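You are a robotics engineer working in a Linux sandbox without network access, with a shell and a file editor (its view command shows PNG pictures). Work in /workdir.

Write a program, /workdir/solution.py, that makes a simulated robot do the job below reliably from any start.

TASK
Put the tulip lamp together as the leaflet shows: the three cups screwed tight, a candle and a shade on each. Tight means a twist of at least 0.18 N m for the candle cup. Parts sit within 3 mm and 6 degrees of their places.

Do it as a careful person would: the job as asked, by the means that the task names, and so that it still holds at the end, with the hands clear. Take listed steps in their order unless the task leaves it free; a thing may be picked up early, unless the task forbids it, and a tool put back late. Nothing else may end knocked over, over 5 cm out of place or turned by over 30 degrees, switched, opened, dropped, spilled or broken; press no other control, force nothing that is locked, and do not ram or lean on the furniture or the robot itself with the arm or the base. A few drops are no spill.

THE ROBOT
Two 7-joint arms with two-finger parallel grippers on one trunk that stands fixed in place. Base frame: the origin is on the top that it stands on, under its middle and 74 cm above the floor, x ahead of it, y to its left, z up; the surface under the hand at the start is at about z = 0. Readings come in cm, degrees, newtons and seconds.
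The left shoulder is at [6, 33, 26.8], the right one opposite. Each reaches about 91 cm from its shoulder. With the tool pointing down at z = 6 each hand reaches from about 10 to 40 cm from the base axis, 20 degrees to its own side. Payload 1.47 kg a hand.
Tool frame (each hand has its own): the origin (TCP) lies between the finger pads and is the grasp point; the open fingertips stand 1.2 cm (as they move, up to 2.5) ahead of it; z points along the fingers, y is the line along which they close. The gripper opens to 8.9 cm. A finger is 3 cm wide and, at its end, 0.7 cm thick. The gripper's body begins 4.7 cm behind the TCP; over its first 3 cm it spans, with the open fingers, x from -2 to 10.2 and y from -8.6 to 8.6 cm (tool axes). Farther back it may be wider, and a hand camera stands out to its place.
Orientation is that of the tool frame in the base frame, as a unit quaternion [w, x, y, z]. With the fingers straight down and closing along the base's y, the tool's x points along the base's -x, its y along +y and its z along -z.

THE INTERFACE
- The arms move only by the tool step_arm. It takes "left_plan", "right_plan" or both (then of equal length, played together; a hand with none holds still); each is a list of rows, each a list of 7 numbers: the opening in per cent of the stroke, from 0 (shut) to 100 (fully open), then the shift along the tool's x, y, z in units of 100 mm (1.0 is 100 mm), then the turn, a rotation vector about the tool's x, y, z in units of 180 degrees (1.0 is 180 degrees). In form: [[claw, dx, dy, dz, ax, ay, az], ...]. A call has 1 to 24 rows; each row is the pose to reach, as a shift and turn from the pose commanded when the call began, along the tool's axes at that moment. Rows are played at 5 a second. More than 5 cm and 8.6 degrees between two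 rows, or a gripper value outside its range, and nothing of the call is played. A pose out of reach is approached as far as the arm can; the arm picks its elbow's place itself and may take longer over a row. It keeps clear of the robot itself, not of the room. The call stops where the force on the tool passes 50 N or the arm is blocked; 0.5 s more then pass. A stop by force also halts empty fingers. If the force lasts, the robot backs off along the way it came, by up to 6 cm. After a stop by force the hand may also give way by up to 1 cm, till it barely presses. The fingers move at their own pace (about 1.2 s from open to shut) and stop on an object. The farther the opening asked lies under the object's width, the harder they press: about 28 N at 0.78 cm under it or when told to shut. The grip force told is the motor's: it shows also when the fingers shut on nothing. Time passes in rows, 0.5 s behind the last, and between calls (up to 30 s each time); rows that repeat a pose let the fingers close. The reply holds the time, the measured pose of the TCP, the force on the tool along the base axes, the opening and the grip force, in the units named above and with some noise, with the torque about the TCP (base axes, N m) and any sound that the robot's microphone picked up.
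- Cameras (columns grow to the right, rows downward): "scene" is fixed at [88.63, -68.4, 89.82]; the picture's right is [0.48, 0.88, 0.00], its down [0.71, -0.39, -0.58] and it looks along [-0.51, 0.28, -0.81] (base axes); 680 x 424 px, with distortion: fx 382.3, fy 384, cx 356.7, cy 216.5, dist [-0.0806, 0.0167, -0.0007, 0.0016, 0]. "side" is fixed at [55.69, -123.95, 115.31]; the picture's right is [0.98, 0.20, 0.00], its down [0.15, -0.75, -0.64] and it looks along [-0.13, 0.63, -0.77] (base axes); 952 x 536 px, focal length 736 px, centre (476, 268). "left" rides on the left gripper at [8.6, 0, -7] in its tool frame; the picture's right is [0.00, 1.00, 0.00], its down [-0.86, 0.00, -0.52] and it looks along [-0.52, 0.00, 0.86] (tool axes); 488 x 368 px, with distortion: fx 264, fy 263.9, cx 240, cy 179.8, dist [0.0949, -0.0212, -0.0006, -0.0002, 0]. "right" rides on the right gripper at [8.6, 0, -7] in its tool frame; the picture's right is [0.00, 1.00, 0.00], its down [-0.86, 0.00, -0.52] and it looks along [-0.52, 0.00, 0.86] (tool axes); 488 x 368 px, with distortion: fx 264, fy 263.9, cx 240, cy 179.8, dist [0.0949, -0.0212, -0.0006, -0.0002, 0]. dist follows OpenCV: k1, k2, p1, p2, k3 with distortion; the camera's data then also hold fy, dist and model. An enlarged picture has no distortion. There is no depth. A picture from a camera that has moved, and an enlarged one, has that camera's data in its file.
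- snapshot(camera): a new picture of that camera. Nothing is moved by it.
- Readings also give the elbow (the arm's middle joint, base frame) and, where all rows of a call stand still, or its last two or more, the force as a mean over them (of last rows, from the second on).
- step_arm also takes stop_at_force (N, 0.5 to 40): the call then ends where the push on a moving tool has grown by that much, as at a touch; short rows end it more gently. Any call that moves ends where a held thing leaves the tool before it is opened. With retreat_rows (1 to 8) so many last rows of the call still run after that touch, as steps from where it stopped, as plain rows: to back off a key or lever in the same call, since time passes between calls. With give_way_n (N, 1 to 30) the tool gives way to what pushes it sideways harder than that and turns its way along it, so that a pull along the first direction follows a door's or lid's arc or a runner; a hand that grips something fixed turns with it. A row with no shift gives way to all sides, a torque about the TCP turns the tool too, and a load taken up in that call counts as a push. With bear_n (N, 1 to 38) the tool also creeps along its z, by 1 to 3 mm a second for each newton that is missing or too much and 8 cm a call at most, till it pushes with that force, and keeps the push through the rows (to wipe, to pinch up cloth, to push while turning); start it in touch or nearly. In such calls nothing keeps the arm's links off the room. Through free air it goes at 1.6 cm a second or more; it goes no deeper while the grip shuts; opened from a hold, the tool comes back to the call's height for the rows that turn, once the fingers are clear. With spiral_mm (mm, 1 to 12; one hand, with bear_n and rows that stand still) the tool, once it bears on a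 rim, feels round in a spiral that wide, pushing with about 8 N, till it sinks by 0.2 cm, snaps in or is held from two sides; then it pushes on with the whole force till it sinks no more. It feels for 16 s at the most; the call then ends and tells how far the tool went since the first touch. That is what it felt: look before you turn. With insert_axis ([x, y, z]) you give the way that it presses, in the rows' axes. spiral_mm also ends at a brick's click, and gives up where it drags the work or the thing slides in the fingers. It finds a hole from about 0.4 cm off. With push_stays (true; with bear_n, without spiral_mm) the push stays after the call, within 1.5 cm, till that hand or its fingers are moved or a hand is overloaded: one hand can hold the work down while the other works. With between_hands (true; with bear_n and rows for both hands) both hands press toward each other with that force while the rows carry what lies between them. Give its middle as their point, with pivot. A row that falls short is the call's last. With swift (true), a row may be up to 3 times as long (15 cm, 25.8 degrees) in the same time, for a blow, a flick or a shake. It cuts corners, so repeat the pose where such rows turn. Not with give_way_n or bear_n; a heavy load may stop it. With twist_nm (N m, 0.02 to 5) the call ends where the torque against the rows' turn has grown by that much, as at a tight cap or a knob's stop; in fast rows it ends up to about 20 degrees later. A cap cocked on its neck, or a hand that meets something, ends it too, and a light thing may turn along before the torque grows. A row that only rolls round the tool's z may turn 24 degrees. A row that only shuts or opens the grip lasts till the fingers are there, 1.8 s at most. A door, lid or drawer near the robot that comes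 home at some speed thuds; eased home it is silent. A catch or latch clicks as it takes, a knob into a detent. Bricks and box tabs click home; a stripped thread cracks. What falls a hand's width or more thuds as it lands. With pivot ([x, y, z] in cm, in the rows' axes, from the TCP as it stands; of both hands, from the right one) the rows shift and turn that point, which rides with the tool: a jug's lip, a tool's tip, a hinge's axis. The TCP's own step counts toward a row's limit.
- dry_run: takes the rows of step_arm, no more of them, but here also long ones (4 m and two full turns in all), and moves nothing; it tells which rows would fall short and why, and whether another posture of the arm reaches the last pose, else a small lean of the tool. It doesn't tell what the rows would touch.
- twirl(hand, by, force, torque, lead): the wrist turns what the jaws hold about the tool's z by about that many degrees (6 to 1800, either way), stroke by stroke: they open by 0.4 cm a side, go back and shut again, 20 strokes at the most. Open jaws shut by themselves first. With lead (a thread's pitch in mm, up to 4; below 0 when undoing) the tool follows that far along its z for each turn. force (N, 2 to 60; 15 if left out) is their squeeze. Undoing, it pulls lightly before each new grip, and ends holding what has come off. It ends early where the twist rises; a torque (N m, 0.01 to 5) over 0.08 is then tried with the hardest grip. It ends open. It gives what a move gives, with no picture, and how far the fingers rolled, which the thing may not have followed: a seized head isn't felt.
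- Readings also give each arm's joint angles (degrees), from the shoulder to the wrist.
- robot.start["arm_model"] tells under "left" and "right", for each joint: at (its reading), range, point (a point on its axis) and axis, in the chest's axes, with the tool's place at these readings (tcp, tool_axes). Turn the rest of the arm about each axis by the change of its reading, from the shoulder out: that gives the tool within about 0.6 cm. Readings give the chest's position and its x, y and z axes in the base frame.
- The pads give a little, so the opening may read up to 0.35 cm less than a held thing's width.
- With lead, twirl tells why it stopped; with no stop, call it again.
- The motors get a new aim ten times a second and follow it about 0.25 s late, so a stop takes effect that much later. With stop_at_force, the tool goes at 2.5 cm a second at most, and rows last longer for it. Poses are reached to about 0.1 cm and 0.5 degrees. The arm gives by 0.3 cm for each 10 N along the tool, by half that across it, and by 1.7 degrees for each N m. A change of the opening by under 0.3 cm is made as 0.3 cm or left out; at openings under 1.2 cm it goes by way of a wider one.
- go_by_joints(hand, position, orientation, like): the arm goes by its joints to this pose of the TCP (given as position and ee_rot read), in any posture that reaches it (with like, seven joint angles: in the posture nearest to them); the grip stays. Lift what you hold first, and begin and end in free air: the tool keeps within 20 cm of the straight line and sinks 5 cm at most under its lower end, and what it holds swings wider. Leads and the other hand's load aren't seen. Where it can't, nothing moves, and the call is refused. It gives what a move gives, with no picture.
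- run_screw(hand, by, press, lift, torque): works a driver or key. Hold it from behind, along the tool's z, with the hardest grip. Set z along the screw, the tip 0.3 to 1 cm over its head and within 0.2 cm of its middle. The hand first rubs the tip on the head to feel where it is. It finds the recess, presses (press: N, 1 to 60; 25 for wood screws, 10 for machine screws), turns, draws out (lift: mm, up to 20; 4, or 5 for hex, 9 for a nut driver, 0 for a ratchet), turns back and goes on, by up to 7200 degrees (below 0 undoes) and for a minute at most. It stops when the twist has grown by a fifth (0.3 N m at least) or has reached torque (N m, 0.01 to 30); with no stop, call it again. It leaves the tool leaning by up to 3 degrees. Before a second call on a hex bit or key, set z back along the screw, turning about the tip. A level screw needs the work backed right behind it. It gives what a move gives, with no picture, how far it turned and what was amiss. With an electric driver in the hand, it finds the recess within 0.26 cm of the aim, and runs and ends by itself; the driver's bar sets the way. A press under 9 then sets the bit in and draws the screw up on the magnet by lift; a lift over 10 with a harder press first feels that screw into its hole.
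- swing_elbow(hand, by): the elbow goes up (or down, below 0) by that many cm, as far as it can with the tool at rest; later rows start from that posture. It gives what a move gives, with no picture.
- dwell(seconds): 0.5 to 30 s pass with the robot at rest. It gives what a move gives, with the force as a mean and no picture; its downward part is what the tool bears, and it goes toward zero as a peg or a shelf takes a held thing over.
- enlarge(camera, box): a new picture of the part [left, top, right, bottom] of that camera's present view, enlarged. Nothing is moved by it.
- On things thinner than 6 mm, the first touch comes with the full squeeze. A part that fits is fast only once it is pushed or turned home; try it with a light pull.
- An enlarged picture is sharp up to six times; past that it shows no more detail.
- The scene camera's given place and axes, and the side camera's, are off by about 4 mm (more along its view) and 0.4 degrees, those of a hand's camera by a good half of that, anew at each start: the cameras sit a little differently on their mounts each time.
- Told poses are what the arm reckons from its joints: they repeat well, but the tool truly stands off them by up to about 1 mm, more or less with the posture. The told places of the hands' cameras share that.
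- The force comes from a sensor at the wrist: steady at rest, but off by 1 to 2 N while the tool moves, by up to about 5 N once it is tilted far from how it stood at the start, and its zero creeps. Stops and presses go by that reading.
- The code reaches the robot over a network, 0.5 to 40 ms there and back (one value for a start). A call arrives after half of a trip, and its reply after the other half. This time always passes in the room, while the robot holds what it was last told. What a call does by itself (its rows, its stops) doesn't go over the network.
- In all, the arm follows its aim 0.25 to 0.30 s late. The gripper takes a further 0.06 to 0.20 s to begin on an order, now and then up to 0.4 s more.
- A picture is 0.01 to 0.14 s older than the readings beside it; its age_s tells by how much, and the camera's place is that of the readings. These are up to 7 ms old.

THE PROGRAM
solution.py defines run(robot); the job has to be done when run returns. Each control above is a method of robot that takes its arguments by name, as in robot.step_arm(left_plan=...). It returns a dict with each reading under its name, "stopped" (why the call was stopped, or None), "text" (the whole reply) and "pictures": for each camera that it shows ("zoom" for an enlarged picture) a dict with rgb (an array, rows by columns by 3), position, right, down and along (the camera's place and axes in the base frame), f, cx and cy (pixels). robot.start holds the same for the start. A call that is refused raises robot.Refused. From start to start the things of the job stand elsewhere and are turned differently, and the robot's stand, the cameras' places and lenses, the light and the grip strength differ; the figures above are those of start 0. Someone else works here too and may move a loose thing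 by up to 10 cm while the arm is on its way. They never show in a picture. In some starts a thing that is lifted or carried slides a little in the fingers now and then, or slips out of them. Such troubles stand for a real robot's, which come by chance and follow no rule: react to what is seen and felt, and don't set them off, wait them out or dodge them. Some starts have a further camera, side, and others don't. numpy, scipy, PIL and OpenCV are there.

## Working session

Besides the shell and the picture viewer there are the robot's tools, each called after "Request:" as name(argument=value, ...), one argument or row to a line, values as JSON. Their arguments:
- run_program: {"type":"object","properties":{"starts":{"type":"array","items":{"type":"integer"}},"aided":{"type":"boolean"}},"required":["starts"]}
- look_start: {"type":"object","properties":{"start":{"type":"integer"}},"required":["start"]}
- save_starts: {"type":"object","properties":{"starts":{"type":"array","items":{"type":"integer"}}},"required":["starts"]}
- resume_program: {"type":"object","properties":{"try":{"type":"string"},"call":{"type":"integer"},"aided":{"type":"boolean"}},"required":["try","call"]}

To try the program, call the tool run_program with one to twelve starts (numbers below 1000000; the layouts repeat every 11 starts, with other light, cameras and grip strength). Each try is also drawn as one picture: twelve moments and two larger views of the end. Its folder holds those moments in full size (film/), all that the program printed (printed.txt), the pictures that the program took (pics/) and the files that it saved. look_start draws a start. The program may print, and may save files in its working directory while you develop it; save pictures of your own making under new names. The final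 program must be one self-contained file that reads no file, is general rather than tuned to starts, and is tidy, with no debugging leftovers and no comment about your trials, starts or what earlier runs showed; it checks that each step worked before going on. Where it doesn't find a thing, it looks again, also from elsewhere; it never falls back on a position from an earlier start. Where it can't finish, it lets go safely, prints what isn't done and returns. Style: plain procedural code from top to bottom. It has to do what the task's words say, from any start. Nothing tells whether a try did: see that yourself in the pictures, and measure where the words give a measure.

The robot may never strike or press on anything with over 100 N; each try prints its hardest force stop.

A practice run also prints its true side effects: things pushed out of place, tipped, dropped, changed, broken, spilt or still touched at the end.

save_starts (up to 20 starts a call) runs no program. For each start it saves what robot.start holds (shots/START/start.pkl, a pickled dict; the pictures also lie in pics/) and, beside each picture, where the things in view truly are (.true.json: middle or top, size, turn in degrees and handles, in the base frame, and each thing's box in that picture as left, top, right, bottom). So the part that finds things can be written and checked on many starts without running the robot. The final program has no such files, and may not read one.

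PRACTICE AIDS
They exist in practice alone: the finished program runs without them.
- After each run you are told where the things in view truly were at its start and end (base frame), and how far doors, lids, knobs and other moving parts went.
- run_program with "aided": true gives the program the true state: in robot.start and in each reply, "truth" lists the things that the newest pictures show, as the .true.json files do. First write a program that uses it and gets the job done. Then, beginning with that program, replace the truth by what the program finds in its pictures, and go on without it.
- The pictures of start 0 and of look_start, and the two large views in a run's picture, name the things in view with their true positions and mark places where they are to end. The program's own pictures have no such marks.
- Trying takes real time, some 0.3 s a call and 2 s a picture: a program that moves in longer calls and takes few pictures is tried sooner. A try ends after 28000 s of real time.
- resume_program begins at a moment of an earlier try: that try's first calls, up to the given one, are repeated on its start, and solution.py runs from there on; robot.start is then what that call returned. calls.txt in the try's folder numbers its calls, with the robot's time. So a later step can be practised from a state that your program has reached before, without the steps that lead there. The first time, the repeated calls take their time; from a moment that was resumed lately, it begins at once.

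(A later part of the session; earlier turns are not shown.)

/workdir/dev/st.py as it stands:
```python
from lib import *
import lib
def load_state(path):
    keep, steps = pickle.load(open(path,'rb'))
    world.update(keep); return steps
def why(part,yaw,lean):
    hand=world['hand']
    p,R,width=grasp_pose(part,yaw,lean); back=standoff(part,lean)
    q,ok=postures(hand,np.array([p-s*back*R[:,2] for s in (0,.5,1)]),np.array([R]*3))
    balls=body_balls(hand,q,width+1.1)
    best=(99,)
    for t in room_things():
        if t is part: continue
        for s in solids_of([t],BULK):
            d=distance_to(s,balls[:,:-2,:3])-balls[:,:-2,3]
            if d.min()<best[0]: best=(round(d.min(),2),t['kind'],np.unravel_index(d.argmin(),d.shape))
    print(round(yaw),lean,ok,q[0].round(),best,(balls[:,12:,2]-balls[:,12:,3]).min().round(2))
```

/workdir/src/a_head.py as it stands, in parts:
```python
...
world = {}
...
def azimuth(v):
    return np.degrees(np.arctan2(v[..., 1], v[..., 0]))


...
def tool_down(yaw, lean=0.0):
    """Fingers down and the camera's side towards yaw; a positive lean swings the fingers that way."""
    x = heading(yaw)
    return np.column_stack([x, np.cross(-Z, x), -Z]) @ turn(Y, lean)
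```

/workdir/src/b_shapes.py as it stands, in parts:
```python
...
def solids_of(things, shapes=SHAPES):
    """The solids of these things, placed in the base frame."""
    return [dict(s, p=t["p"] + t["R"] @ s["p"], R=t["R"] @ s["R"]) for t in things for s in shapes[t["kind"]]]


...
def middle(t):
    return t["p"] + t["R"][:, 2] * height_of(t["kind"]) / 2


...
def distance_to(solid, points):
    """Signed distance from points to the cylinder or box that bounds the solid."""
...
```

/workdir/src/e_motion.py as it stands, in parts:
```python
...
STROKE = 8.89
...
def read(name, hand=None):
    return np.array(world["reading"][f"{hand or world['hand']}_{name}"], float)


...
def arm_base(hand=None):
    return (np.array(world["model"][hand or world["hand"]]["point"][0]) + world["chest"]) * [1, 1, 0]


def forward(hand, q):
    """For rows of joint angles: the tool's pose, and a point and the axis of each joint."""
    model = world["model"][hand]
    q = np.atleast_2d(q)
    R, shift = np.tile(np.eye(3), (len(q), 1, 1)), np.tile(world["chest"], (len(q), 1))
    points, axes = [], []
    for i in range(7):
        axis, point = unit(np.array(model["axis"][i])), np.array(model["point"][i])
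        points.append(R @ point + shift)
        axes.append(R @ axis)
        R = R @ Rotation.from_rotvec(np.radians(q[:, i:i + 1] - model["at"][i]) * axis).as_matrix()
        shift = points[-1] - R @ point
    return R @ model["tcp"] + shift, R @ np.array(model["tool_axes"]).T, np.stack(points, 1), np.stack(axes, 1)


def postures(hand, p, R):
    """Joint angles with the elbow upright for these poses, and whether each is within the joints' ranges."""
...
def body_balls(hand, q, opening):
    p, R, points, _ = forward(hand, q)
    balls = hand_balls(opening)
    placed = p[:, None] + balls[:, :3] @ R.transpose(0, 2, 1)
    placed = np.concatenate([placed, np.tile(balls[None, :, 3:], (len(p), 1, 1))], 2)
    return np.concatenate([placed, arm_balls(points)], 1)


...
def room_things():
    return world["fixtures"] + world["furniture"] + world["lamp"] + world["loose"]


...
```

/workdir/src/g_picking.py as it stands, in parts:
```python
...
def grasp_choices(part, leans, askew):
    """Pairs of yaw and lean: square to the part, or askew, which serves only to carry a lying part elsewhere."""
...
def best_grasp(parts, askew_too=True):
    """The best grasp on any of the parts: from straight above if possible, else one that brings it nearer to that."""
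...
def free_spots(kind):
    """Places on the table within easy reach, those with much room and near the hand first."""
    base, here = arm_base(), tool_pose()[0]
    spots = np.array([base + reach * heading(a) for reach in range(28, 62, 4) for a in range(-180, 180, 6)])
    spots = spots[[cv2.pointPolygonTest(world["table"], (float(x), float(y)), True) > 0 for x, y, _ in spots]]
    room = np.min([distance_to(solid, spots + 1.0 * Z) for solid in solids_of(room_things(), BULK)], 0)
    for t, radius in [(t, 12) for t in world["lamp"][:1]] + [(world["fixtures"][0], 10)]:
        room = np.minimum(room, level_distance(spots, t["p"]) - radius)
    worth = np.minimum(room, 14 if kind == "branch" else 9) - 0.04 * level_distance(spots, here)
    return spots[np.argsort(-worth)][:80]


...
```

```bash
cd /workdir && cat > dev/brief.py <<'E'
import sys,re
for run in sys.argv[1:]:
    print('==',run); out=[]; tilt='?'
    L=open('/workdir/runs/'+run+'/log.txt').read().splitlines()
    for i,l in enumerate(L):
        t=l[:7].strip(); s=l[7:].strip()
        if s.startswith('taking'):
            m=re.match(r'taking the (\w+) at \[(.*)\] lean (\S+)',s)
            nxt=[x for x in L[i+1:i+4] if 'confirm' in x][:1]
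            tl=nxt[0].split('tilt')[-1].strip() if nxt and 'tilt' in nxt[0] else '?'
            out.append(f"{m[1][:4]}@{tl}/L{m[3]}")
        elif 'rival' in s:
            a=float(L[i-1].split()[4]); b=float(s.split()[3])
            if b>a+0.06: out.append(f"RIVAL({a}->{b},{s.split()[-1]})")
        elif s.startswith('['): continue
        elif ' is on post' in s: print(t,' '.join(out),'=>',s[4:]); out=[]
        elif 'turned by' in s: continue
        else: out.append('<'+s.replace('the ','').replace('could not take','X').replace('is no longer at','gone')[:60]+'>')
    if out: print('END',' '.join(out))
E
python dev/brief.py 022_start23 022_start24 022_start26 022_start27 022_start28 022_start29
```

```text
== 022_start23
133.5 stem@0/L0 <STAGE no roll> stem@0/L0 => stem is on post 0
216.4 coll@0/L-16 coll@0/L0 <STAGE drop straight> coll@0/L0 => collar is on post 0
319.4 bran@0/L0 <STAGE branch sideways> bran@90/L0 bran@0/L0 => branch is on post 0
405.9 dish@0/L0 <STAGE rolled dish -58> dish@0/L0 => dish is on post 0
493.6 dish@0/L0 <STAGE rolled dish -58> dish@0/L0 => dish is on post -1
572.1 dish@0/L0 <STAGE drop dish 35> dish@0/L-16 dish@0/L0 => dish is on post 1
763.4 cup@0/L0 <STAGE drop cup -35> cup@0/L0 <cup does not sit well in fingers> cup@0/L0 => cup is on post 0
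967.5 cup@0/L-30 <candle gone [ 28.3 -40.2]> cup@0/L0 <STAGE drop cup -45> cup@57/L16 cup@0/L0 => cup is on post -1
1157.8 cup@0/L-35 cup@0/L0 <STAGE drop cup -45> cup@0/L0 RIVAL(0.47->0.8,57) cup@57/L0 cup@0/L0 => cup is on post 1
1187.0 cand@0/L0 => candle is on post 0
1214.0 cand@0/L0 => candle is on post -1
1260.2 cand@0/L0 <STAGE drop straight> cand@0/L0 => candle is on post 1
1350.7 shad@0/L0 <STAGE rolled shade -30> <STAGE no roll> shad@0/L0 => shade is on post -1
1389.3 shad@0/L0 => shade is on post 1
1552.6 shad@90/L-16 shad@0/L0 <STAGE rolled shade -30> shad@90/L-16 shad@0/L0 => shade is on post 0
== 022_start24
232.6 stem@0/L-35 stem@0/L0 <STAGE rolled stem -30> stem@104/L-35 stem@0/L0 => stem is on post 0
314.4 coll@0/L0 <STAGE drop collar -45> coll@90/L0 coll@0/L0 => collar is on post 0
435.2 bran@0/L0 <STAGE branch sideways> bran@90/L0 bran@90/L0 bran@0/L0 => branch is on post 0
524.8 dish@0/L0 <STAGE rolled dish -58> dish@0/L0 => dish is on post 0
602.9 dish@0/L8 dish@0/L0 <STAGE drop dish -35> dish@0/L0 => dish is on post -1
678.4 dish@0/L-30 dish@0/L0 <STAGE drop dish -45> dish@0/L0 => dish is on post 1
841.1 cup@0/L0 <STAGE rolled cup -30> cup@0/L0 => cup is on post 0
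1019.5 cup@90/L-16 cup@0/L0 <STAGE drop straight> cup@0/L0 => cup is on post -1
1252.2 cup@0/L-35 cup@0/L0 <STAGE drop cup -45> cup@0/L0 RIVAL(0.6->0.89,180) cup@180/L-24 cup@90/L-16 cup@0/L0 => cup is on post 1
1305.2 cand@0/L0 <STAGE drop candle -45> cand@0/L0 <candle gone [11.5  8.5]> => candle is on post 0
1401.5 cand@0/L0 <STAGE drop candle -45> cand@90/L-16 cand@0/L0 => candle is on post -1
1500.8 cand@90/L-8 cand@90/L-16 cand@0/L0 => candle is on post 1
1597.1 shad@0/L0 <STAGE rolled shade -30> shad@0/L0 => shade is on post -1
1632.5 shad@0/L0 => shade is on post 1
1798.4 shad@90/L-16 shad@0/L0 <STAGE rolled shade -30> shad@90/L-16 shad@0/L0 => shade is on post 0
== 022_start26
124.1 stem@0/L0 <STAGE drop straight> stem@0/L0 => stem is on post 0
251.6 coll@0/L0 <STAGE rolled collar -30> coll@90/L0 coll@0/L0 => collar is on post 0
304.1 bran@0/L0 <STAGE drop branch 50> <dish gone [53.2 25.3]> bran@0/L0 => branch is on post 0
412.4 dish@0/L0 <STAGE rolled dish -58> dish@0/L-8 dish@0/L0 => dish is on post 0
532.5 dish@0/L-16 RIVAL(0.55->0.82,180) dish@0/L-30 dish@0/L0 <STAGE rolled dish -58> dish@0/L0 => dish is on post -1
625.6 dish@180/L-30 dish@0/L0 RIVAL(0.42->0.56,0) dish@0/L0 <STAGE drop dish -45> dish@0/L0 => dish is on post 1
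795.1 cup@0/L0 <STAGE rolled cup -30> cup@0/L0 => cup is on post 0
1087.4 cup@90/L-16 cup@0/L0 <STAGE rolled cup -30> <STAGE rolled cup -30> cup@0/L0 RIVAL(0.6->0.92,180) cup@0/L42 cup@0/L0 => cup is on post -1
1348.0 cup@180/L-24 cup@90/L-16 cup@0/L0 <STAGE drop cup -35> cup@120/L24 cup@57/L0 cup@0/L0 => cup is on post 1
1408.0 cand@0/L0 <STAGE drop candle -35> cand@0/L0 => candle is on post 0
1533.8 cand@90/L-16 cand@?/L0 <going straight, as arm found no way by its joints> <a move fell short: None> <X candle: no way there> cand@?/L0 <going straight, as arm found no way by its joints> <a move fell short: None> <X candle: no way there> cand@?/L0 <going straight, as arm found no way by its joints> <a move fell short: None> <X candle: no way there> cand@?/L0 <going straight, as arm found no way by its joints> <a move fell short: None> <X candle: no way there> cand@?/L0 <going straight, as arm found no way by its joints> <a move fell short: None> <X candle: no way there> cand@?/L0 <going straight, as arm found no way by its joints> <going straight, as arm found no way by its joints> <a move fell short: None> <X candle: no way there> cand@?/L8 <going straight, as arm found no way by its joints> <a move fell short: None> <X candle: no way there> cand@?/L-8 <going straight, as arm found no way by its joints> <a move fell short: None> <X candle: no way there> cand@0/L-16 cand@0/L0 => candle is on post -1
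1585.3 cand@0/L-35 cand@0/L0 => candle is on post 1
1619.8 shad@0/L0 => shade is on post -1
END shad@0/L-8 shad@0/L0 <STAGE rolled shade -30> shad@0/L-16 shad@?/L0 <going straight, as arm found no way by its joints> <a move fell short: None> <X shade: no way there> shad@?/L0 <going straight, as arm found no way by its joints> <a move fell short: None> <X shade: no way there> shad@?/L0 <going straight, as arm found no way by its joints> <a move fell short: None> <X shade: no way there> shad@?/L0 <going straight, as arm found no way by its joints> <a move fell short: None> <X shade: no way there> shad@?/L-8 <going straight, as arm found no way by its joints> <a move fell short: None> <X shade: no way there> shad@?/L-16 <going straight, as arm found no way by its joints> <a move fell short: None> <X shade: no way there> shad@?/L-8 <going straight, as arm found no way by its joints> <a move fell short: None> <X shade: no way there> shad@0/L16 <going straight, as arm found no way by its joints> <X shade: fingers did not get down to it> shad@0/L-16 shad@?/L0 <going straight, as arm found no way by its joints> <a move fell short: None> <X shade: no way there> shad@?/L0 <going straight, as arm found no way by its joints> <a move fell short: None> <X shade: no way there> shad@?/L0 <going straight, as arm found no way by its joints> <a move fell short: None> <X shade: no way there> shad@?/L0 <going straight, as arm found no way by its joints> <a move fell short: None> <X shade: no way there> shad@0/L-8 <going straight, as arm found no way by its joints> <X shade: fingers did not get down to it> shad@0/L-16
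== 022_start27
193.1 stem@0/L0 <STAGE rolled stem -30> stem@104/L-35 stem@0/L0 => stem is on post 0
245.4 coll@0/L0 <STAGE drop collar -35> coll@0/L0 => collar is on post 0
402.1 bran@0/L0 <a move fell short: stopped (right hand): held thing left too> <STAGE branch sideways> shad@0/L0 bran@90/L0 bran@0/L0 => branch is on post 0
448.5 dish@0/L0 <STAGE drop dish -35> dish@0/L0 => dish is on post 0
501.6 dish@0/L0 <STAGE drop dish 60> dish@0/L0 => dish is on post -1
621.9 dish@0/L16 dish@0/L0 <STAGE rolled dish -58> dish@0/L0 => dish is on post 1
765.0 cup@0/L0 <STAGE drop cup -45> cup@0/L0 => cup is on post 0
1032.8 cup@0/L-16 RIVAL(0.39->0.86,57) cup@57/L-35 cup@57/L0 cup@0/L0 <STAGE rolled cup -30> cup@0/L-16 cup@0/L0 => cup is on post -1
1259.4 cup@90/L-16 cup@0/L0 <STAGE drop cup -35> cup@0/L0 <a move fell short: stopped (right hand): held thing left too> <cup has slipped out> cup@0/L0 RIVAL(0.39->0.82,57) cup@57/L8 cup@0/L0 => cup is on post 1
1313.8 cand@0/L0 <STAGE drop candle 35> cand@0/L0 => candle is on post 0
1337.2 cand@0/L0 => candle is on post -1
== 022_start28
120.1 stem@0/L0 <STAGE drop straight> stem@0/L0 => stem is on post 0
239.6 coll@0/L0 <STAGE rolled collar -30> coll@90/L0 RIVAL(0.88->0.95,90) coll@90/L0 coll@0/L0 => collar is on post 0
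344.6 bran@0/L0 <STAGE branch sideways> bran@90/L0 bran@0/L0 => branch is on post 0
392.3 dish@0/L0 <STAGE drop dish -35> dish@0/L0 => dish is on post 0
507.0 dish@0/L-16 dish@0/L0 <STAGE rolled dish -58> dish@0/L0 => dish is on post -1
615.0 dish@0/L-30 dish@0/L0 <STAGE rolled dish -58> dish@0/L0 => dish is on post 1
779.8 cup@0/L0 <STAGE drop cup 35> cup@0/L0 <cup has slipped out> cup@0/L0 => cup is on post 0
1032.1 cup@57/L0 cup@0/L0 <STAGE rolled cup -30> cup@0/L-16 RIVAL(0.46->0.9,57) cup@90/L-16 cup@0/L0 => cup is on post -1
1277.9 cup@57/L-30 <cup has slipped out> cup@0/L-16 RIVAL(0.45->0.9,57) cup@57/L-30 cup@0/L0 <STAGE rolled cup -30> <STAGE no roll> cup@90/L-16 cup@0/L0 => cup is on post 1
1329.5 cand@0/L0 <STAGE drop candle -35> cand@0/L0 => candle is on post 0
1355.2 cand@0/L0 => candle is on post -1
1407.8 cand@0/L-16 cand@0/L0 => candle is on post 1
1508.3 shad@0/L0 <STAGE rolled shade -30> <STAGE no roll> shad@0/L0 => shade is on post -1
1641.1 shad@0/L0 <STAGE rolled shade -30> shad@90/L-16 shad@0/L0 => shade is on post 1
1707.8 shad@90/L-16 shad@0/L0 => shade is on post 0
== 022_start29
129.1 stem@0/L0 <STAGE drop straight> stem@0/L0 => stem is on post 0
243.6 coll@0/L0 <X collar: it is not between fingers> <STAGE pick failed> coll@0/L0 => collar is on post 0
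298.3 bran@0/L0 <STAGE drop branch -45> bran@0/L0 => branch is on post 0
372.7 dish@0/L-16 dish@0/L0 <STAGE drop dish -35> <dish gone [ 11.  -49.4]> dish@0/L0 => dish is on post 0
488.2 dish@0/L-35 dish@0/L0 <STAGE rolled dish -58> dish@0/L0 => dish is on post -1
565.3 dish@0/L-35 dish@0/L0 <STAGE drop dish -35> dish@0/L0 => dish is on post 1
715.7 cup@0/L0 RIVAL(0.47->0.8,180) cup@0/L0 <STAGE drop cup -35> cup@0/L0 => cup is on post 0
933.3 cup@0/L0 <STAGE rolled cup -30> <STAGE no roll> cup@0/L0 RIVAL(0.42->0.91,90) cup@90/L-16 cup@0/L0 => cup is on post -1
1229.0 cup@180/L-24 <going straight, as arm found no way by its joints> cup@0/L8 <cup gone [17.4 16.1]> cup@0/L0 RIVAL(0.48->0.92,90) cup@90/L-16 cup@0/L0 <STAGE rolled cup -30> cup@90/L-16 cup@0/L0 => cup is on post 1
1284.2 cand@0/L0 <STAGE drop candle -45> cand@0/L0 => candle is on post 0
1405.5 cand@90/L-16 cand@0/L0 <STAGE drop candle -45> cand@90/L-16 cand@0/L0 => candle is on post -1
1499.5 cand@90/L-35 cand@90/L-16 RIVAL(0.87->0.99,90) cand@90/L-16 cand@0/L0 => candle is on post 1
1596.8 shad@0/L0 <STAGE rolled shade -30> <STAGE no roll> shad@0/L0 => shade is on post -1
1688.2 shad@0/L0 <STAGE drop straight> shad@90/L-16 shad@0/L0 => shade is on post 1
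1862.8 shad@90/L-24 shad@90/L-16 shad@0/L0 <STAGE drop shade -35> shad@90/L-16 shad@90/L-16 shad@0/L0 => shade is on post 0
```

```bash
cd /workdir && awk '$1>1405 && $1<1520' runs/022_start26/log.txt | cut -c1-120; awk '$1>1615' runs/022_start26/log.txt | cut -c1-120 | head -60; tail -4 runs/022_start27/log.txt | cut -c1-150
```

```text
 1408.0    [178] track foot 0.8 [0.01 0.   0.  ] 41.4
 1408.0    [179] seat candle 0.9 [-0.    0.01  0.09] 0.2
 1408.0  the candle is on post 0
 1408.0  taking the candle at [ 15.  -10.2   1. ] lean -16
 1413.0    [180] confirm candle 0.93 1.0 [-0.01  0.01  0.  ] tilt 90
 1413.0    [181] rival candle 0.93 tilt 90
 1417.5    [182] confirm candle 0.84 1.0 [0.02 0.06 0.  ] tilt 90
 1431.4    [183] held candle 0.76 0.76 [-2.58  0.    2.84] (array([-2.56, -0.05,  2.82]), array([ 0. , -0.2, -0. ])) (ar
 1440.0  taking the candle at [ 11.4 -18.7   3.5] lean 0
 1448.3  going straight, as the arm found no way by its joints
 1449.1  a move fell short: None
 1449.1  could not take the candle: no way there
 1449.1  taking the candle at [ 11.4 -18.7   3.5] lean 0
 1450.0  going straight, as the arm found no way by its joints
 1450.8  a move fell short: None
 1450.8  could not take the candle: no way there
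 1450.8  taking the candle at [ 11.4 -18.7   3.5] lean 0
 1455.3  going straight, as the arm found no way by its joints
 1457.3  a move fell short: None
 1457.3  could not take the candle: no way there
 1457.3  taking the candle at [ 11.4 -18.7   3.5] lean 0
 1458.2  going straight, as the arm found no way by its joints
 1459.1  a move fell short: None
 1459.1  could not take the candle: no way there
 1459.1  taking the candle at [ 11.4 -18.7   3.5] lean 0
 1464.5  going straight, as the arm found no way by its joints
 1466.2  a move fell short: None
 1466.2  could not take the candle: no way there
 1466.2  taking the candle at [ 11.4 -18.7   3.5] lean 0
 1471.5  going straight, as the arm found no way by its joints
 1474.7  going straight, as the arm found no way by its joints
 1475.5  a move fell short: None
 1475.5  could not take the candle: no way there
 1475.5  taking the candle at [ 11.4 -18.7   3.5] lean 8
 1481.5  going straight, as the arm found no way by its joints
 1483.3  a move fell short: None
 1483.3  could not take the candle: no way there
 1483.3  taking the candle at [ 11.4 -18.7   3.5] lean -8
 1484.8  going straight, as the arm found no way by its joints
 1485.7  a move fell short: None
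 1485.7  could not take the candle: no way there
 1485.7  taking the candle at [ 11.4 -18.7   3.5] lean -16
 1489.4    [184] confirm candle 0.85 1.0 [-0.02 -0.02  0.  ] tilt 0
 1494.1    [185] confirm candle 0.86 1.0 [-0.07  0.01  0.  ] tilt 0
 1500.3    [186] held candle 0.77 0.81 [0.94 0.01 5.26] (array([ 0.98, -0.02,  5.25]), array([-0.1,  0.5, -0. ])) (array
 1508.5  taking the candle at [ 16.8 -17.9   3.5] lean 0
 1512.1    [187] confirm candle 0.88 1.0 [-0.01  0.01  0.  ] tilt 0
 1516.7    [188] confirm candle 0.81 1.0 [-0.03  0.02  0.  ] tilt 0
 1616.0    [208] lower  True short 0.06 [-1.8 -0.2  2.1] [22.1  15.37 12.21]
 1619.8    [209] track foot 0.77 [-0.01 -0.06  0.  ] 41.4
 1619.8    [210] seat shade 0.92 [ 0.   -0.08  0.13] 0.2
 1619.8  the shade is on post -1
 1619.8  taking the shade at [  3.2 -10.3   4.2] lean -8
 1626.0    [211] confirm shade 0.94 1.0 [-0.02  0.01  0.  ] tilt 0
 1630.8    [212] confirm shade 0.91 0.69 [0.01 0.01 0.  ] tilt 0
 1638.1    [213] held shade 0.93 0.93 [ 0.51 -0.01  5.44] (array([ 0.55, -0.05,  5.42]), array([ 0.2,  0.4, -0. ])) (arr
 1646.8  taking the shade at [ 15.9 -14.    4.2] lean 0
 1649.9    [214] confirm shade 0.95 1.0 [-0.02  0.01  0.  ] tilt 0
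 1654.7    [215] confirm shade 0.9 0.92 [-0.   -0.01  0.  ] tilt 0
 1659.9    [216] held shade 0.88 0.91 [-0.01  0.    6.5 ] (array([-0.05,  0.05,  6.49]), array([-0.1,  0.1, -0. ])) (arr
 1678.0    [217] confirm shade 0.95 1.0 [-0.    0.02  0.  ] tilt 0
 1682.2    [218] confirm shade 0.94 1.0 [0.08 0.03 0.  ] tilt 0
 1694.3    [219] held shade 0.96 0.96 [-3.76 -0.02  3.27] (array([-3.61, -0.04,  3.25]), array([-0.2,  0.3,  0. ])) (arr
 1703.0  STAGE rolled shade -30
 1710.0  taking the shade at [-4.3 20.6  4.2] lean -16
 1719.5    [220] confirm shade 0.93 1.0 [0.01 0.04 0.  ] tilt 0
 1724.3    [221] confirm shade 0.82 0.62 [-0.03  0.03  0.  ] tilt 0
 1737.5    [222] held shade 0.92 0.93 [ 1.15 -0.    5.35] (array([ 1.19, -0.03,  5.32]), array([0. , 0.4, 0. ])) (array(
 1745.8  taking the shade at [ 11.5 -18.7   4.2] lean 0
 1749.1  going straight, as the arm found no way by its joints
 1750.7  a move fell short: None
 1750.7  could not take the shade: no way there
 1750.7  taking the shade at [ 11.5 -18.7   4.2] lean 0
 1751.8  going straight, as the arm found no way by its joints
 1753.5  a move fell short: None
 1753.5  could not take the shade: no way there
 1753.5  taking the shade at [ 11.5 -18.7   4.2] lean 0
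 1761.1  going straight, as the arm found no way by its joints
 1762.9  a move fell short: None
 1762.9  could not take the shade: no way there
 1762.9  taking the shade at [ 11.5 -18.7   4.2] lean 0
 1766.0  going straight, as the arm found no way by its joints
 1766.8  a move fell short: None
 1766.8  could not take the shade: no way there
 1766.8  taking the shade at [ 11.5 -18.7   4.2] lean -8
 1768.2  going straight, as the arm found no way by its joints
 1769.9  a move fell short: None
 1769.9  could not take the shade: no way there
 1769.9  taking the shade at [ 11.5 -18.7   4.2] lean -16
 1771.1  going straight, as the arm found no way by its joints
 1772.3  a move fell short: None
 1772.3  could not take the shade: no way there
 1772.3  taking the shade at [ 11.5 -18.7   4.2] lean -8
 1780.3  going straight, as the arm found no way by its joints
 1781.7  a move fell short: None
 1781.7  could not take the shade: no way there
 1781.7  taking the shade at [ 11.5 -18.7   4.2] lean 16
 1784.5  going straight, as the arm found no way by its joints
 1788.3    [223] confirm shade 0.96 1.0 [ 0. -0.  0.] tilt 0
 1795.2  could not take the shade: the fingers did not get down to it
 1796.8  taking the shade at [ 11.5 -18.7   4.2] lean -16
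 1800.5    [224] confirm shade 0.95 1.0 [-0.03 -0.02  0.  ] tilt 0
 1805.4    [225] confirm shade 0.89 0.59 [-0.01  0.06  0.  ] tilt 0
 1811.5    [226] held shade 0.9 0.91 [ 1.17 -0.02  5.28] (array([ 1.27, -0.04,  5.26]), array([-0.1,  0.4, -0. ])) (arra
 1820.3  taking the shade at [ 11.5 -18.8   4.2] lean 0
 1821.6  going straight, as the arm found no way by its joints
 1822.6  a move fell short: None
 1822.6  could not take the shade: no way there
 1333.8    [162] lower  True short 0.0 [-0.9 -0.2  0. ] [ 41.63 -34.07  11.55]
 1337.2    [163] track foot 0.74 [-0.02 -0.03  0.  ] 135.3
 1337.2    [164] seat candle 0.93 [ 0.   -0.01  0.09] 0.2
 1337.2  the candle is on post -1
```

```bash
cd /workdir/dev && cat > t_a.py <<'E'
from st import *
steps=load_state('/workdir/runs/022_start27/state11.pkl')
for t in world['furniture']+world['loose']: print(t['kind'],middle(t).round(1),t['R'][:,2].round(2),t.get('failed'),t.get('match'))
print(world['wall'])
c=[t for t in world['loose'] if t['kind']=='candle']
print(best_grasp(c))
for yaw,lean in grasp_choices(c[0],(0,16,32),False): why(c[0],yaw,lean)
def apart(p,lean,yaw=None):
    hand=world['hand']; out=[]
    yaw=azimuth(np.array(p)-arm_base())
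    for dz in (0,8):
        R=tool_down(yaw,lean)
        q,ok=postures(hand,np.array(p)-dz*R[:,2],R); b=body_balls(hand,q,6)[0,:-2]
        other='left' if hand=='right' else 'right'
        o=body_balls(other,read('joint angles',other),STROKE)[0,12:]
        d=np.linalg.norm(b[:,None,:3]-o[:,:3],axis=-1)-b[:,None,3]-o[:,3]
        tr=min((distance_to(s,b[:,:3])-b[:,3]).min() for s in solids_of(world['fixtures'][:1]))
        out.append((d.min().round(1),[int(i) for i in np.unravel_index(d.argmin(),d.shape)],tr.round(1)))
    print(p,lean,str(out).replace('np.float64',''))
load_state('/workdir/runs/022_start26/state11.pkl')
print(forward('right',read('joint angles','right'))[2].round(1))
for p,l in [((11.4,-18.7,6.5),0),((11.4,-18.7,6.5),8),((11.4,-18.7,6.5),-8),((11.4,-18.7,6.5),-16),((11.4,-18.7,6.5),16),((16.8,-17.9,6.5),0),((15.9,-14,6.5),0),((6,-13,6.5),0),((3.4,-10,6),-8)]: apart(p,l)
load_state('/workdir/runs/022_start29/state05.pkl')
for p,l in [((11.6,15.3,3.8),0),((11.6,15.3,3.8),-24),((18.8,19.1,2.7),0)]: apart(p,l)
E
python t_a.py
```

```text
leaflet [53.6 -0.2 13.1] [0. 0. 1.] None None
shade [ 72.7 -48.9   4.2] [0. 0. 1.] None 0.9348246016720136
shade [ 31.2 -43.5   4.2] [0. 0. 1.] None 0.9296662006689461
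block [ 46.7 -44.4   1.1] [0. 0. 1.] None 0.9203760680189839
shade [ 35.1 -54.1   4.2] [0. 0. 1.] None None
candle [4.5 3.5 3.5] [0. 0. 1.] None 0.6806699376934743
(array([0.82232323, 0.56902065, 0.        ]), np.float64(60.53949109889535))
None
-73 0 [ True  True  True] [ 92.  -2.   0. 150.   0.  32. 165.] (np.float64(-2.94), 'trunk', (np.int64(0), np.int64(10))) 7.33
-73 16 [ True  True  True] [ 94.  10.   0. 135.  -5.  51. 170.] (np.float64(-2.84), 'trunk', (np.int64(0), np.int64(10))) 6.08
-73 32 [False False False] [ 96.  23.   0. 119.  -6.  71. 173.] (np.float64(-2.7), 'trunk', (np.int64(0), np.int64(10))) 5.64
-58 0 [ True  True  True] [ 92.  -2.   0. 150.   0.  32. 150.] (np.float64(-2.85), 'trunk', (np.int64(0), np.int64(10))) 7.33
-58 16 [ True  True  True] [ 96.   9.   0. 136.  -9.  49. 161.] (np.float64(-2.86), 'trunk', (np.int64(0), np.int64(10))) 6.08
-58 32 [ True  True  True] [100.  21.   0. 121. -13.  68. 165.] (np.float64(-3.29), 'trunk', (np.int64(2), np.int64(31))) 5.64
-43 0 [ True  True  True] [ 92.  -2.   0. 150.   0.  32. 135.] (np.float64(-2.91), 'trunk', (np.int64(0), np.int64(8))) 7.33
-43 16 [ True  True  True] [ 98.   8.   0. 138. -14.  47. 151.] (np.float64(-2.92), 'trunk', (np.int64(0), np.int64(8))) 6.08
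-43 32 [ True  True  True] [103.  19.   0. 125. -19.  65. 158.] (np.float64(-5.79), 'trunk', (np.int64(2), np.int64(31))) 5.64
-28 0 [ True  True  True] [ 92.  -2.   0. 150.   0.  32. 120.] (np.float64(-2.91), 'trunk', (np.int64(0), np.int64(8))) 7.33
-28 16 [ True  True  True] [ 99.   6.   0. 141. -19.  44. 141.] (np.float64(-3.74), 'trunk', (np.int64(2), np.int64(30))) 6.08
-28 32 [ True  True  True] [106.  16.   0. 130. -26.  60. 152.] (np.float64(-5.14), 'trunk', (np.int64(2), np.int64(31))) 5.64
-13 0 [ True  True  True] [ 92.  -2.   0. 150.   0.  32. 105.] (np.float64(-2.67), 'trunk', (np.int64(0), np.int64(8))) 7.33
-13 16 [ True  True  True] [ 99.   4.   0. 144. -23.  40. 131.] (np.float64(-4.03), 'trunk', (np.int64(2), np.int64(30))) 6.08
-13 32 [ True  True  True] [107.  12.   0. 136. -34.  55. 146.] (np.float64(-7.58), 'trunk', (np.int64(0), np.int64(30))) 5.64
2 0 [ True  True  True] [ 92.  -2.   0. 150.   0.  32.  90.] (np.float64(-2.67), 'trunk', (np.int64(0), np.int64(18))) 7.33
2 16 [ True  True  True] [ 99.   2.   0. 148. -28.  35. 121.] (np.float64(-3.81), 'trunk', (np.int64(2), np.int64(29))) 6.08
2 32 [ True  True  True] [108.   8.   0. 142. -43.  48. 140.] (np.float64(-7.05), 'trunk', (np.int64(0), np.int64(30))) 5.64
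17 0 [ True  True  True] [ 92.  -2.   0. 150.   0.  32.  75.] (np.float64(-2.67), 'trunk', (np.int64(0), np.int64(18))) 7.33
17 16 [ True  True  True] [ 98.   0.   0. 151. -33.  30. 109.] (np.float64(-5.45), 'trunk', (np.int64(2), np.int64(29))) 6.08
17 32 [ True  True  True] [107.   4.   0. 149. -54.  41. 135.] (np.float64(-5.39), 'trunk', (np.int64(0), np.int64(26))) 5.64
32 0 [ True  True  True] [ 92.  -2.   0. 150.   0.  32.  60.] (np.float64(-2.67), 'trunk', (np.int64(0), np.int64(18))) 7.33
32 16 [ True  True  True] [ 96.  -2.   0. 155. -37.  24.  97.] (np.float64(-4.75), 'trunk', (np.int64(0), np.int64(23))) 6.08
32 32 [ True  True  True] [104.   0.   0. 154. -66.  33. 131.] (np.float64(-6.04), 'trunk', (np.int64(0), np.int64(26))) 5.64
47 0 [ True  True  True] [ 92.  -2.   0. 150.   0.  32.  45.] (np.float64(-2.5), 'trunk', (np.int64(0), np.int64(18))) 7.33
47 16 [ True  True  True] [ 93.  -3.   0. 158. -39.  18.  83.] (np.float64(-3.22), 'trunk', (np.int64(0), np.int64(26))) 6.08
47 32 [ True  True  True] [ 99.  -3.   0. 158. -82.  25. 128.] (np.float64(-5.67), 'trunk', (np.int64(0), np.int64(16))) 5.64
62 0 [ True  True  True] [ 92.  -2.   0. 150.   0.  32.  30.] (np.float64(-1.94), 'trunk', (np.int64(0), np.int64(17))) 7.33
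62 16 [ True  True  True] [ 90.  -4.   0. 160. -38.  12.  65.] (np.float64(-2.7), 'trunk', (np.int64(1), np.int64(16))) 6.08
62 32 [ True  True  True] [  92.   -3.    0.  158. -103.   16.  129.] (np.float64(-4.12), 'trunk', (np.int64(0), np.int64(16))) 5.64
77 0 [ True  True  True] [ 92.  -2.   0. 150.   0.  32.  15.] (np.float64(-2.38), 'trunk', (np.int64(0), np.int64(4))) 7.33
77 16 [ True  True  True] [ 89.  -4.   0. 163. -28.   7.  39.] (np.float64(-2.95), 'trunk', (np.int64(0), np.int64(5))) 6.08
77 32 [ True  True False] [  87.   -2.    0.  155. -132.    7.  141.] (np.float64(-3.55), 'trunk', (np.int64(0), np.int64(15))) 5.64
92 0 [ True  True  True] [ 92.  -2.   0. 150.   0.  32.  -0.] (np.float64(-2.77), 'trunk', (np.int64(0), np.int64(4))) 7.33
92 16 [ True  True  True] [ 92.  -5.   0. 164.   0.   4.  -0.] (np.float64(-3.1), 'trunk', (np.int64(0), np.int64(5))) 6.08
92 32 [False False False] [ 92.   3.   0. 174.  -0. -29.   0.] (np.float64(-3.48), 'trunk', (np.int64(0), np.int64(5))) 5.64
107 0 [ True  True  True] [ 92.  -2.   0. 150.   0.  32. -15.] (np.float64(-2.94), 'trunk', (np.int64(0), np.int64(4))) 7.33
107 16 [ True  True  True] [ 96.  -4.   0. 163.  28.   7. -39.] (np.float64(-3.1), 'trunk', (np.int64(0), np.int64(5))) 6.08
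107 32 [ True  True False] [  97.   -2.    0.  155.  132.    7. -141.] (np.float64(-3.18), 'trunk', (np.int64(0), np.int64(5))) 5.64
122 0 [ True  True  True] [ 92.  -2.   0. 150.   0.  32. -30.] (np.float64(-2.85), 'trunk', (np.int64(0), np.int64(4))) 7.33
122 16 [ True  True  True] [ 94.  -4.   0. 160.  38.  12. -65.] (np.float64(-2.91), 'trunk', (np.int64(0), np.int64(13))) 6.08
122 32 [ True  True  True] [  93.   -3.    0.  158.  103.   16. -129.] (np.float64(-3.11), 'trunk', (np.int64(0), np.int64(22))) 5.64
137 0 [ True  True  True] [ 92.  -2.   0. 150.   0.  32. -45.] (np.float64(-2.91), 'trunk', (np.int64(0), np.int64(6))) 7.33
137 16 [ True  True  True] [ 91.  -3.   0. 158.  39.  18. -83.] (np.float64(-2.91), 'trunk', (np.int64(0), np.int64(13))) 6.08
137 32 [ True  True  True] [  86.   -3.    0.  158.   82.   25. -128.] (np.float64(-3.11), 'trunk', (np.int64(0), np.int64(22))) 5.64
152 0 [ True  True  True] [ 92.  -2.   0. 150.   0.  32. -60.] (np.float64(-2.91), 'trunk', (np.int64(0), np.int64(6))) 7.33
152 16 [ True  True  True] [ 89.  -2.   0. 155.  37.  24. -97.] (np.float64(-2.91), 'trunk', (np.int64(0), np.int64(13))) 6.08
152 32 [ True  True  True] [  81.    0.    0.  154.   66.   33. -131.] (np.float64(-3.11), 'trunk', (np.int64(0), np.int64(15))) 5.64
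167 0 [ True  True  True] [ 92.  -2.   0. 150.   0.  32. -75.] (np.float64(-2.67), 'trunk', (np.int64(0), np.int64(6))) 7.33
167 16 [ True  True  True] [  87.    0.    0.  151.   33.   30. -109.] (np.float64(-2.91), 'trunk', (np.int64(0), np.int64(13))) 6.08
167 32 [ True  True  True] [  77.    4.    0.  149.   54.   41. -135.] (np.float64(-2.88), 'trunk', (np.int64(0), np.int64(15))) 5.64
182 0 [ True  True  True] [ 92.  -2.   0. 150.   0.  32. -90.] (np.float64(-2.67), 'trunk', (np.int64(0), np.int64(13))) 7.33
182 16 [ True  True  True] [  86.    2.    0.  148.   28.   35. -121.] (np.float64(-2.91), 'trunk', (np.int64(0), np.int64(13))) 6.08
182 32 [ True  True  True] [  76.    8.    0.  142.   43.   48. -140.] (np.float64(-2.28), 'trunk', (np.int64(0), np.int64(13))) 5.64
197 0 [ True  True  True] [  92.   -2.    0.  150.    0.   32. -105.] (np.float64(-4.0), 'trunk', (np.int64(2), np.int64(24))) 7.33
197 16 [ True  True  True] [  85.    4.    0.  144.   23.   40. -131.] (np.float64(-3.42), 'trunk', (np.int64(0), np.int64(24))) 6.08
197 32 [ True  True  True] [  77.   12.    0.  136.   34.   55. -146.] (np.float64(-1.73), 'trunk', (np.int64(0), np.int64(1))) 5.64
212 0 [ True  True  True] [  92.   -2.    0.  150.    0.   32. -120.] (np.float64(-3.92), 'trunk', (np.int64(2), np.int64(24))) 7.33
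212 16 [ True  True  True] [  86.    6.    0.  141.   19.   44. -141.] (np.float64(-4.05), 'trunk', (np.int64(0), np.int64(24))) 6.08
212 32 [ True  True  True] [  79.   16.    0.  130.   26.   60. -152.] (np.float64(-1.19), 'trunk', (np.int64(0), np.int64(1))) 5.64
227 0 [ True  True  True] [  92.   -2.    0.  150.    0.   32. -135.] (np.float64(-2.5), 'trunk', (np.int64(0), np.int64(13))) 7.33
227 16 [ True  True  True] [  87.    8.    0.  138.   14.   47. -151.] (np.float64(-2.94), 'trunk', (np.int64(0), np.int64(24))) 6.08
227 32 [ True  True  True] [  82.   19.    0.  125.   19.   65. -158.] (np.float64(-1.36), 'trunk', (np.int64(0), np.int64(3))) 5.64
242 0 [ True  True  True] [  92.   -2.    0.  150.    0.   32. -150.] (np.float64(-1.94), 'trunk', (np.int64(0), np.int64(12))) 7.33
242 16 [ True  True  True] [  89.    9.    0.  136.    9.   49. -161.] (np.float64(-1.9), 'trunk', (np.int64(0), np.int64(3))) 6.08
242 32 [ True  True  True] [  85.   21.    0.  121.   13.   68. -165.] (np.float64(-1.88), 'trunk', (np.int64(0), np.int64(3))) 5.64
257 0 [ True  True  True] [  92.   -2.    0.  150.    0.   32. -165.] (np.float64(-2.38), 'trunk', (np.int64(0), np.int64(10))) 7.33
257 16 [ True  True  True] [  90.   10.    0.  135.    5.   51. -170.] (np.float64(-2.31), 'trunk', (np.int64(0), np.int64(3))) 6.08
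257 32 [False False  True] [  88.   23.    0.  119.    6.   71. -173.] (np.float64(-2.29), 'trunk', (np.int64(0), np.int64(3))) 5.64
[[[  6.  -33.   26.8]
  [  6.  -33.   26.8]
  [-19.6 -33.   41. ]
  [-17.1 -33.   45.6]
  [ 12.  -33.1  65.3]
  [ 12.  -33.1  65.3]
  [ 20.9 -33.1  56.8]]]
(11.4, -18.7, 6.5) 0 [((2.6), [28, 23], (6.4)), ((-1.5), [24, 23], (7.4))]
(11.4, -18.7, 6.5) 8 [((3.6), [24, 23], (6.0)), ((-0.5), [24, 23], (7.3))]
(11.4, -18.7, 6.5) -8 [((-0.1), [28, 23], (6.7)), ((-1.5), [24, 23], (7.6))]
(11.4, -18.7, 6.5) -16 [((-2.5), [28, 23], (6.1)), ((-2.5), [26, 23], (6.7))]
(11.4, -18.7, 6.5) 16 [((3.4), [24, 23], (5.9)), ((1.1), [24, 23], (6.6))]
(16.8, -17.9, 6.5) 0 [((5.8), [28, 23], (9.9)), ((3.9), [24, 23], (10.8))]
(15.9, -14, 6.5) 0 [((8.7), [28, 23], (8.2)), ((5.3), [24, 23], (10.5))]
(6, -13, 6.5) 0 [((5.7), [24, 23], (3.2)), ((1.0), [24, 23], (4.6))]
(3.4, -10, 6) -8 [((7.3), [29, 23], (1.5)), ((3.0), [24, 23], (2.8))]
(11.6, 15.3, 3.8) 0 [((5.8), [28, 23], (6.1)), ((2.2), [24, 23], (7.3))]
(11.6, 15.3, 3.8) -24 [((-2.6), [29, 23], (6.1)), ((-2.9), [27, 23], (6.6))]
(18.8, 19.1, 2.7) 0 [((6.1), [29, 23], (10.0)), ((6.2), [27, 23], (11.1))]
```

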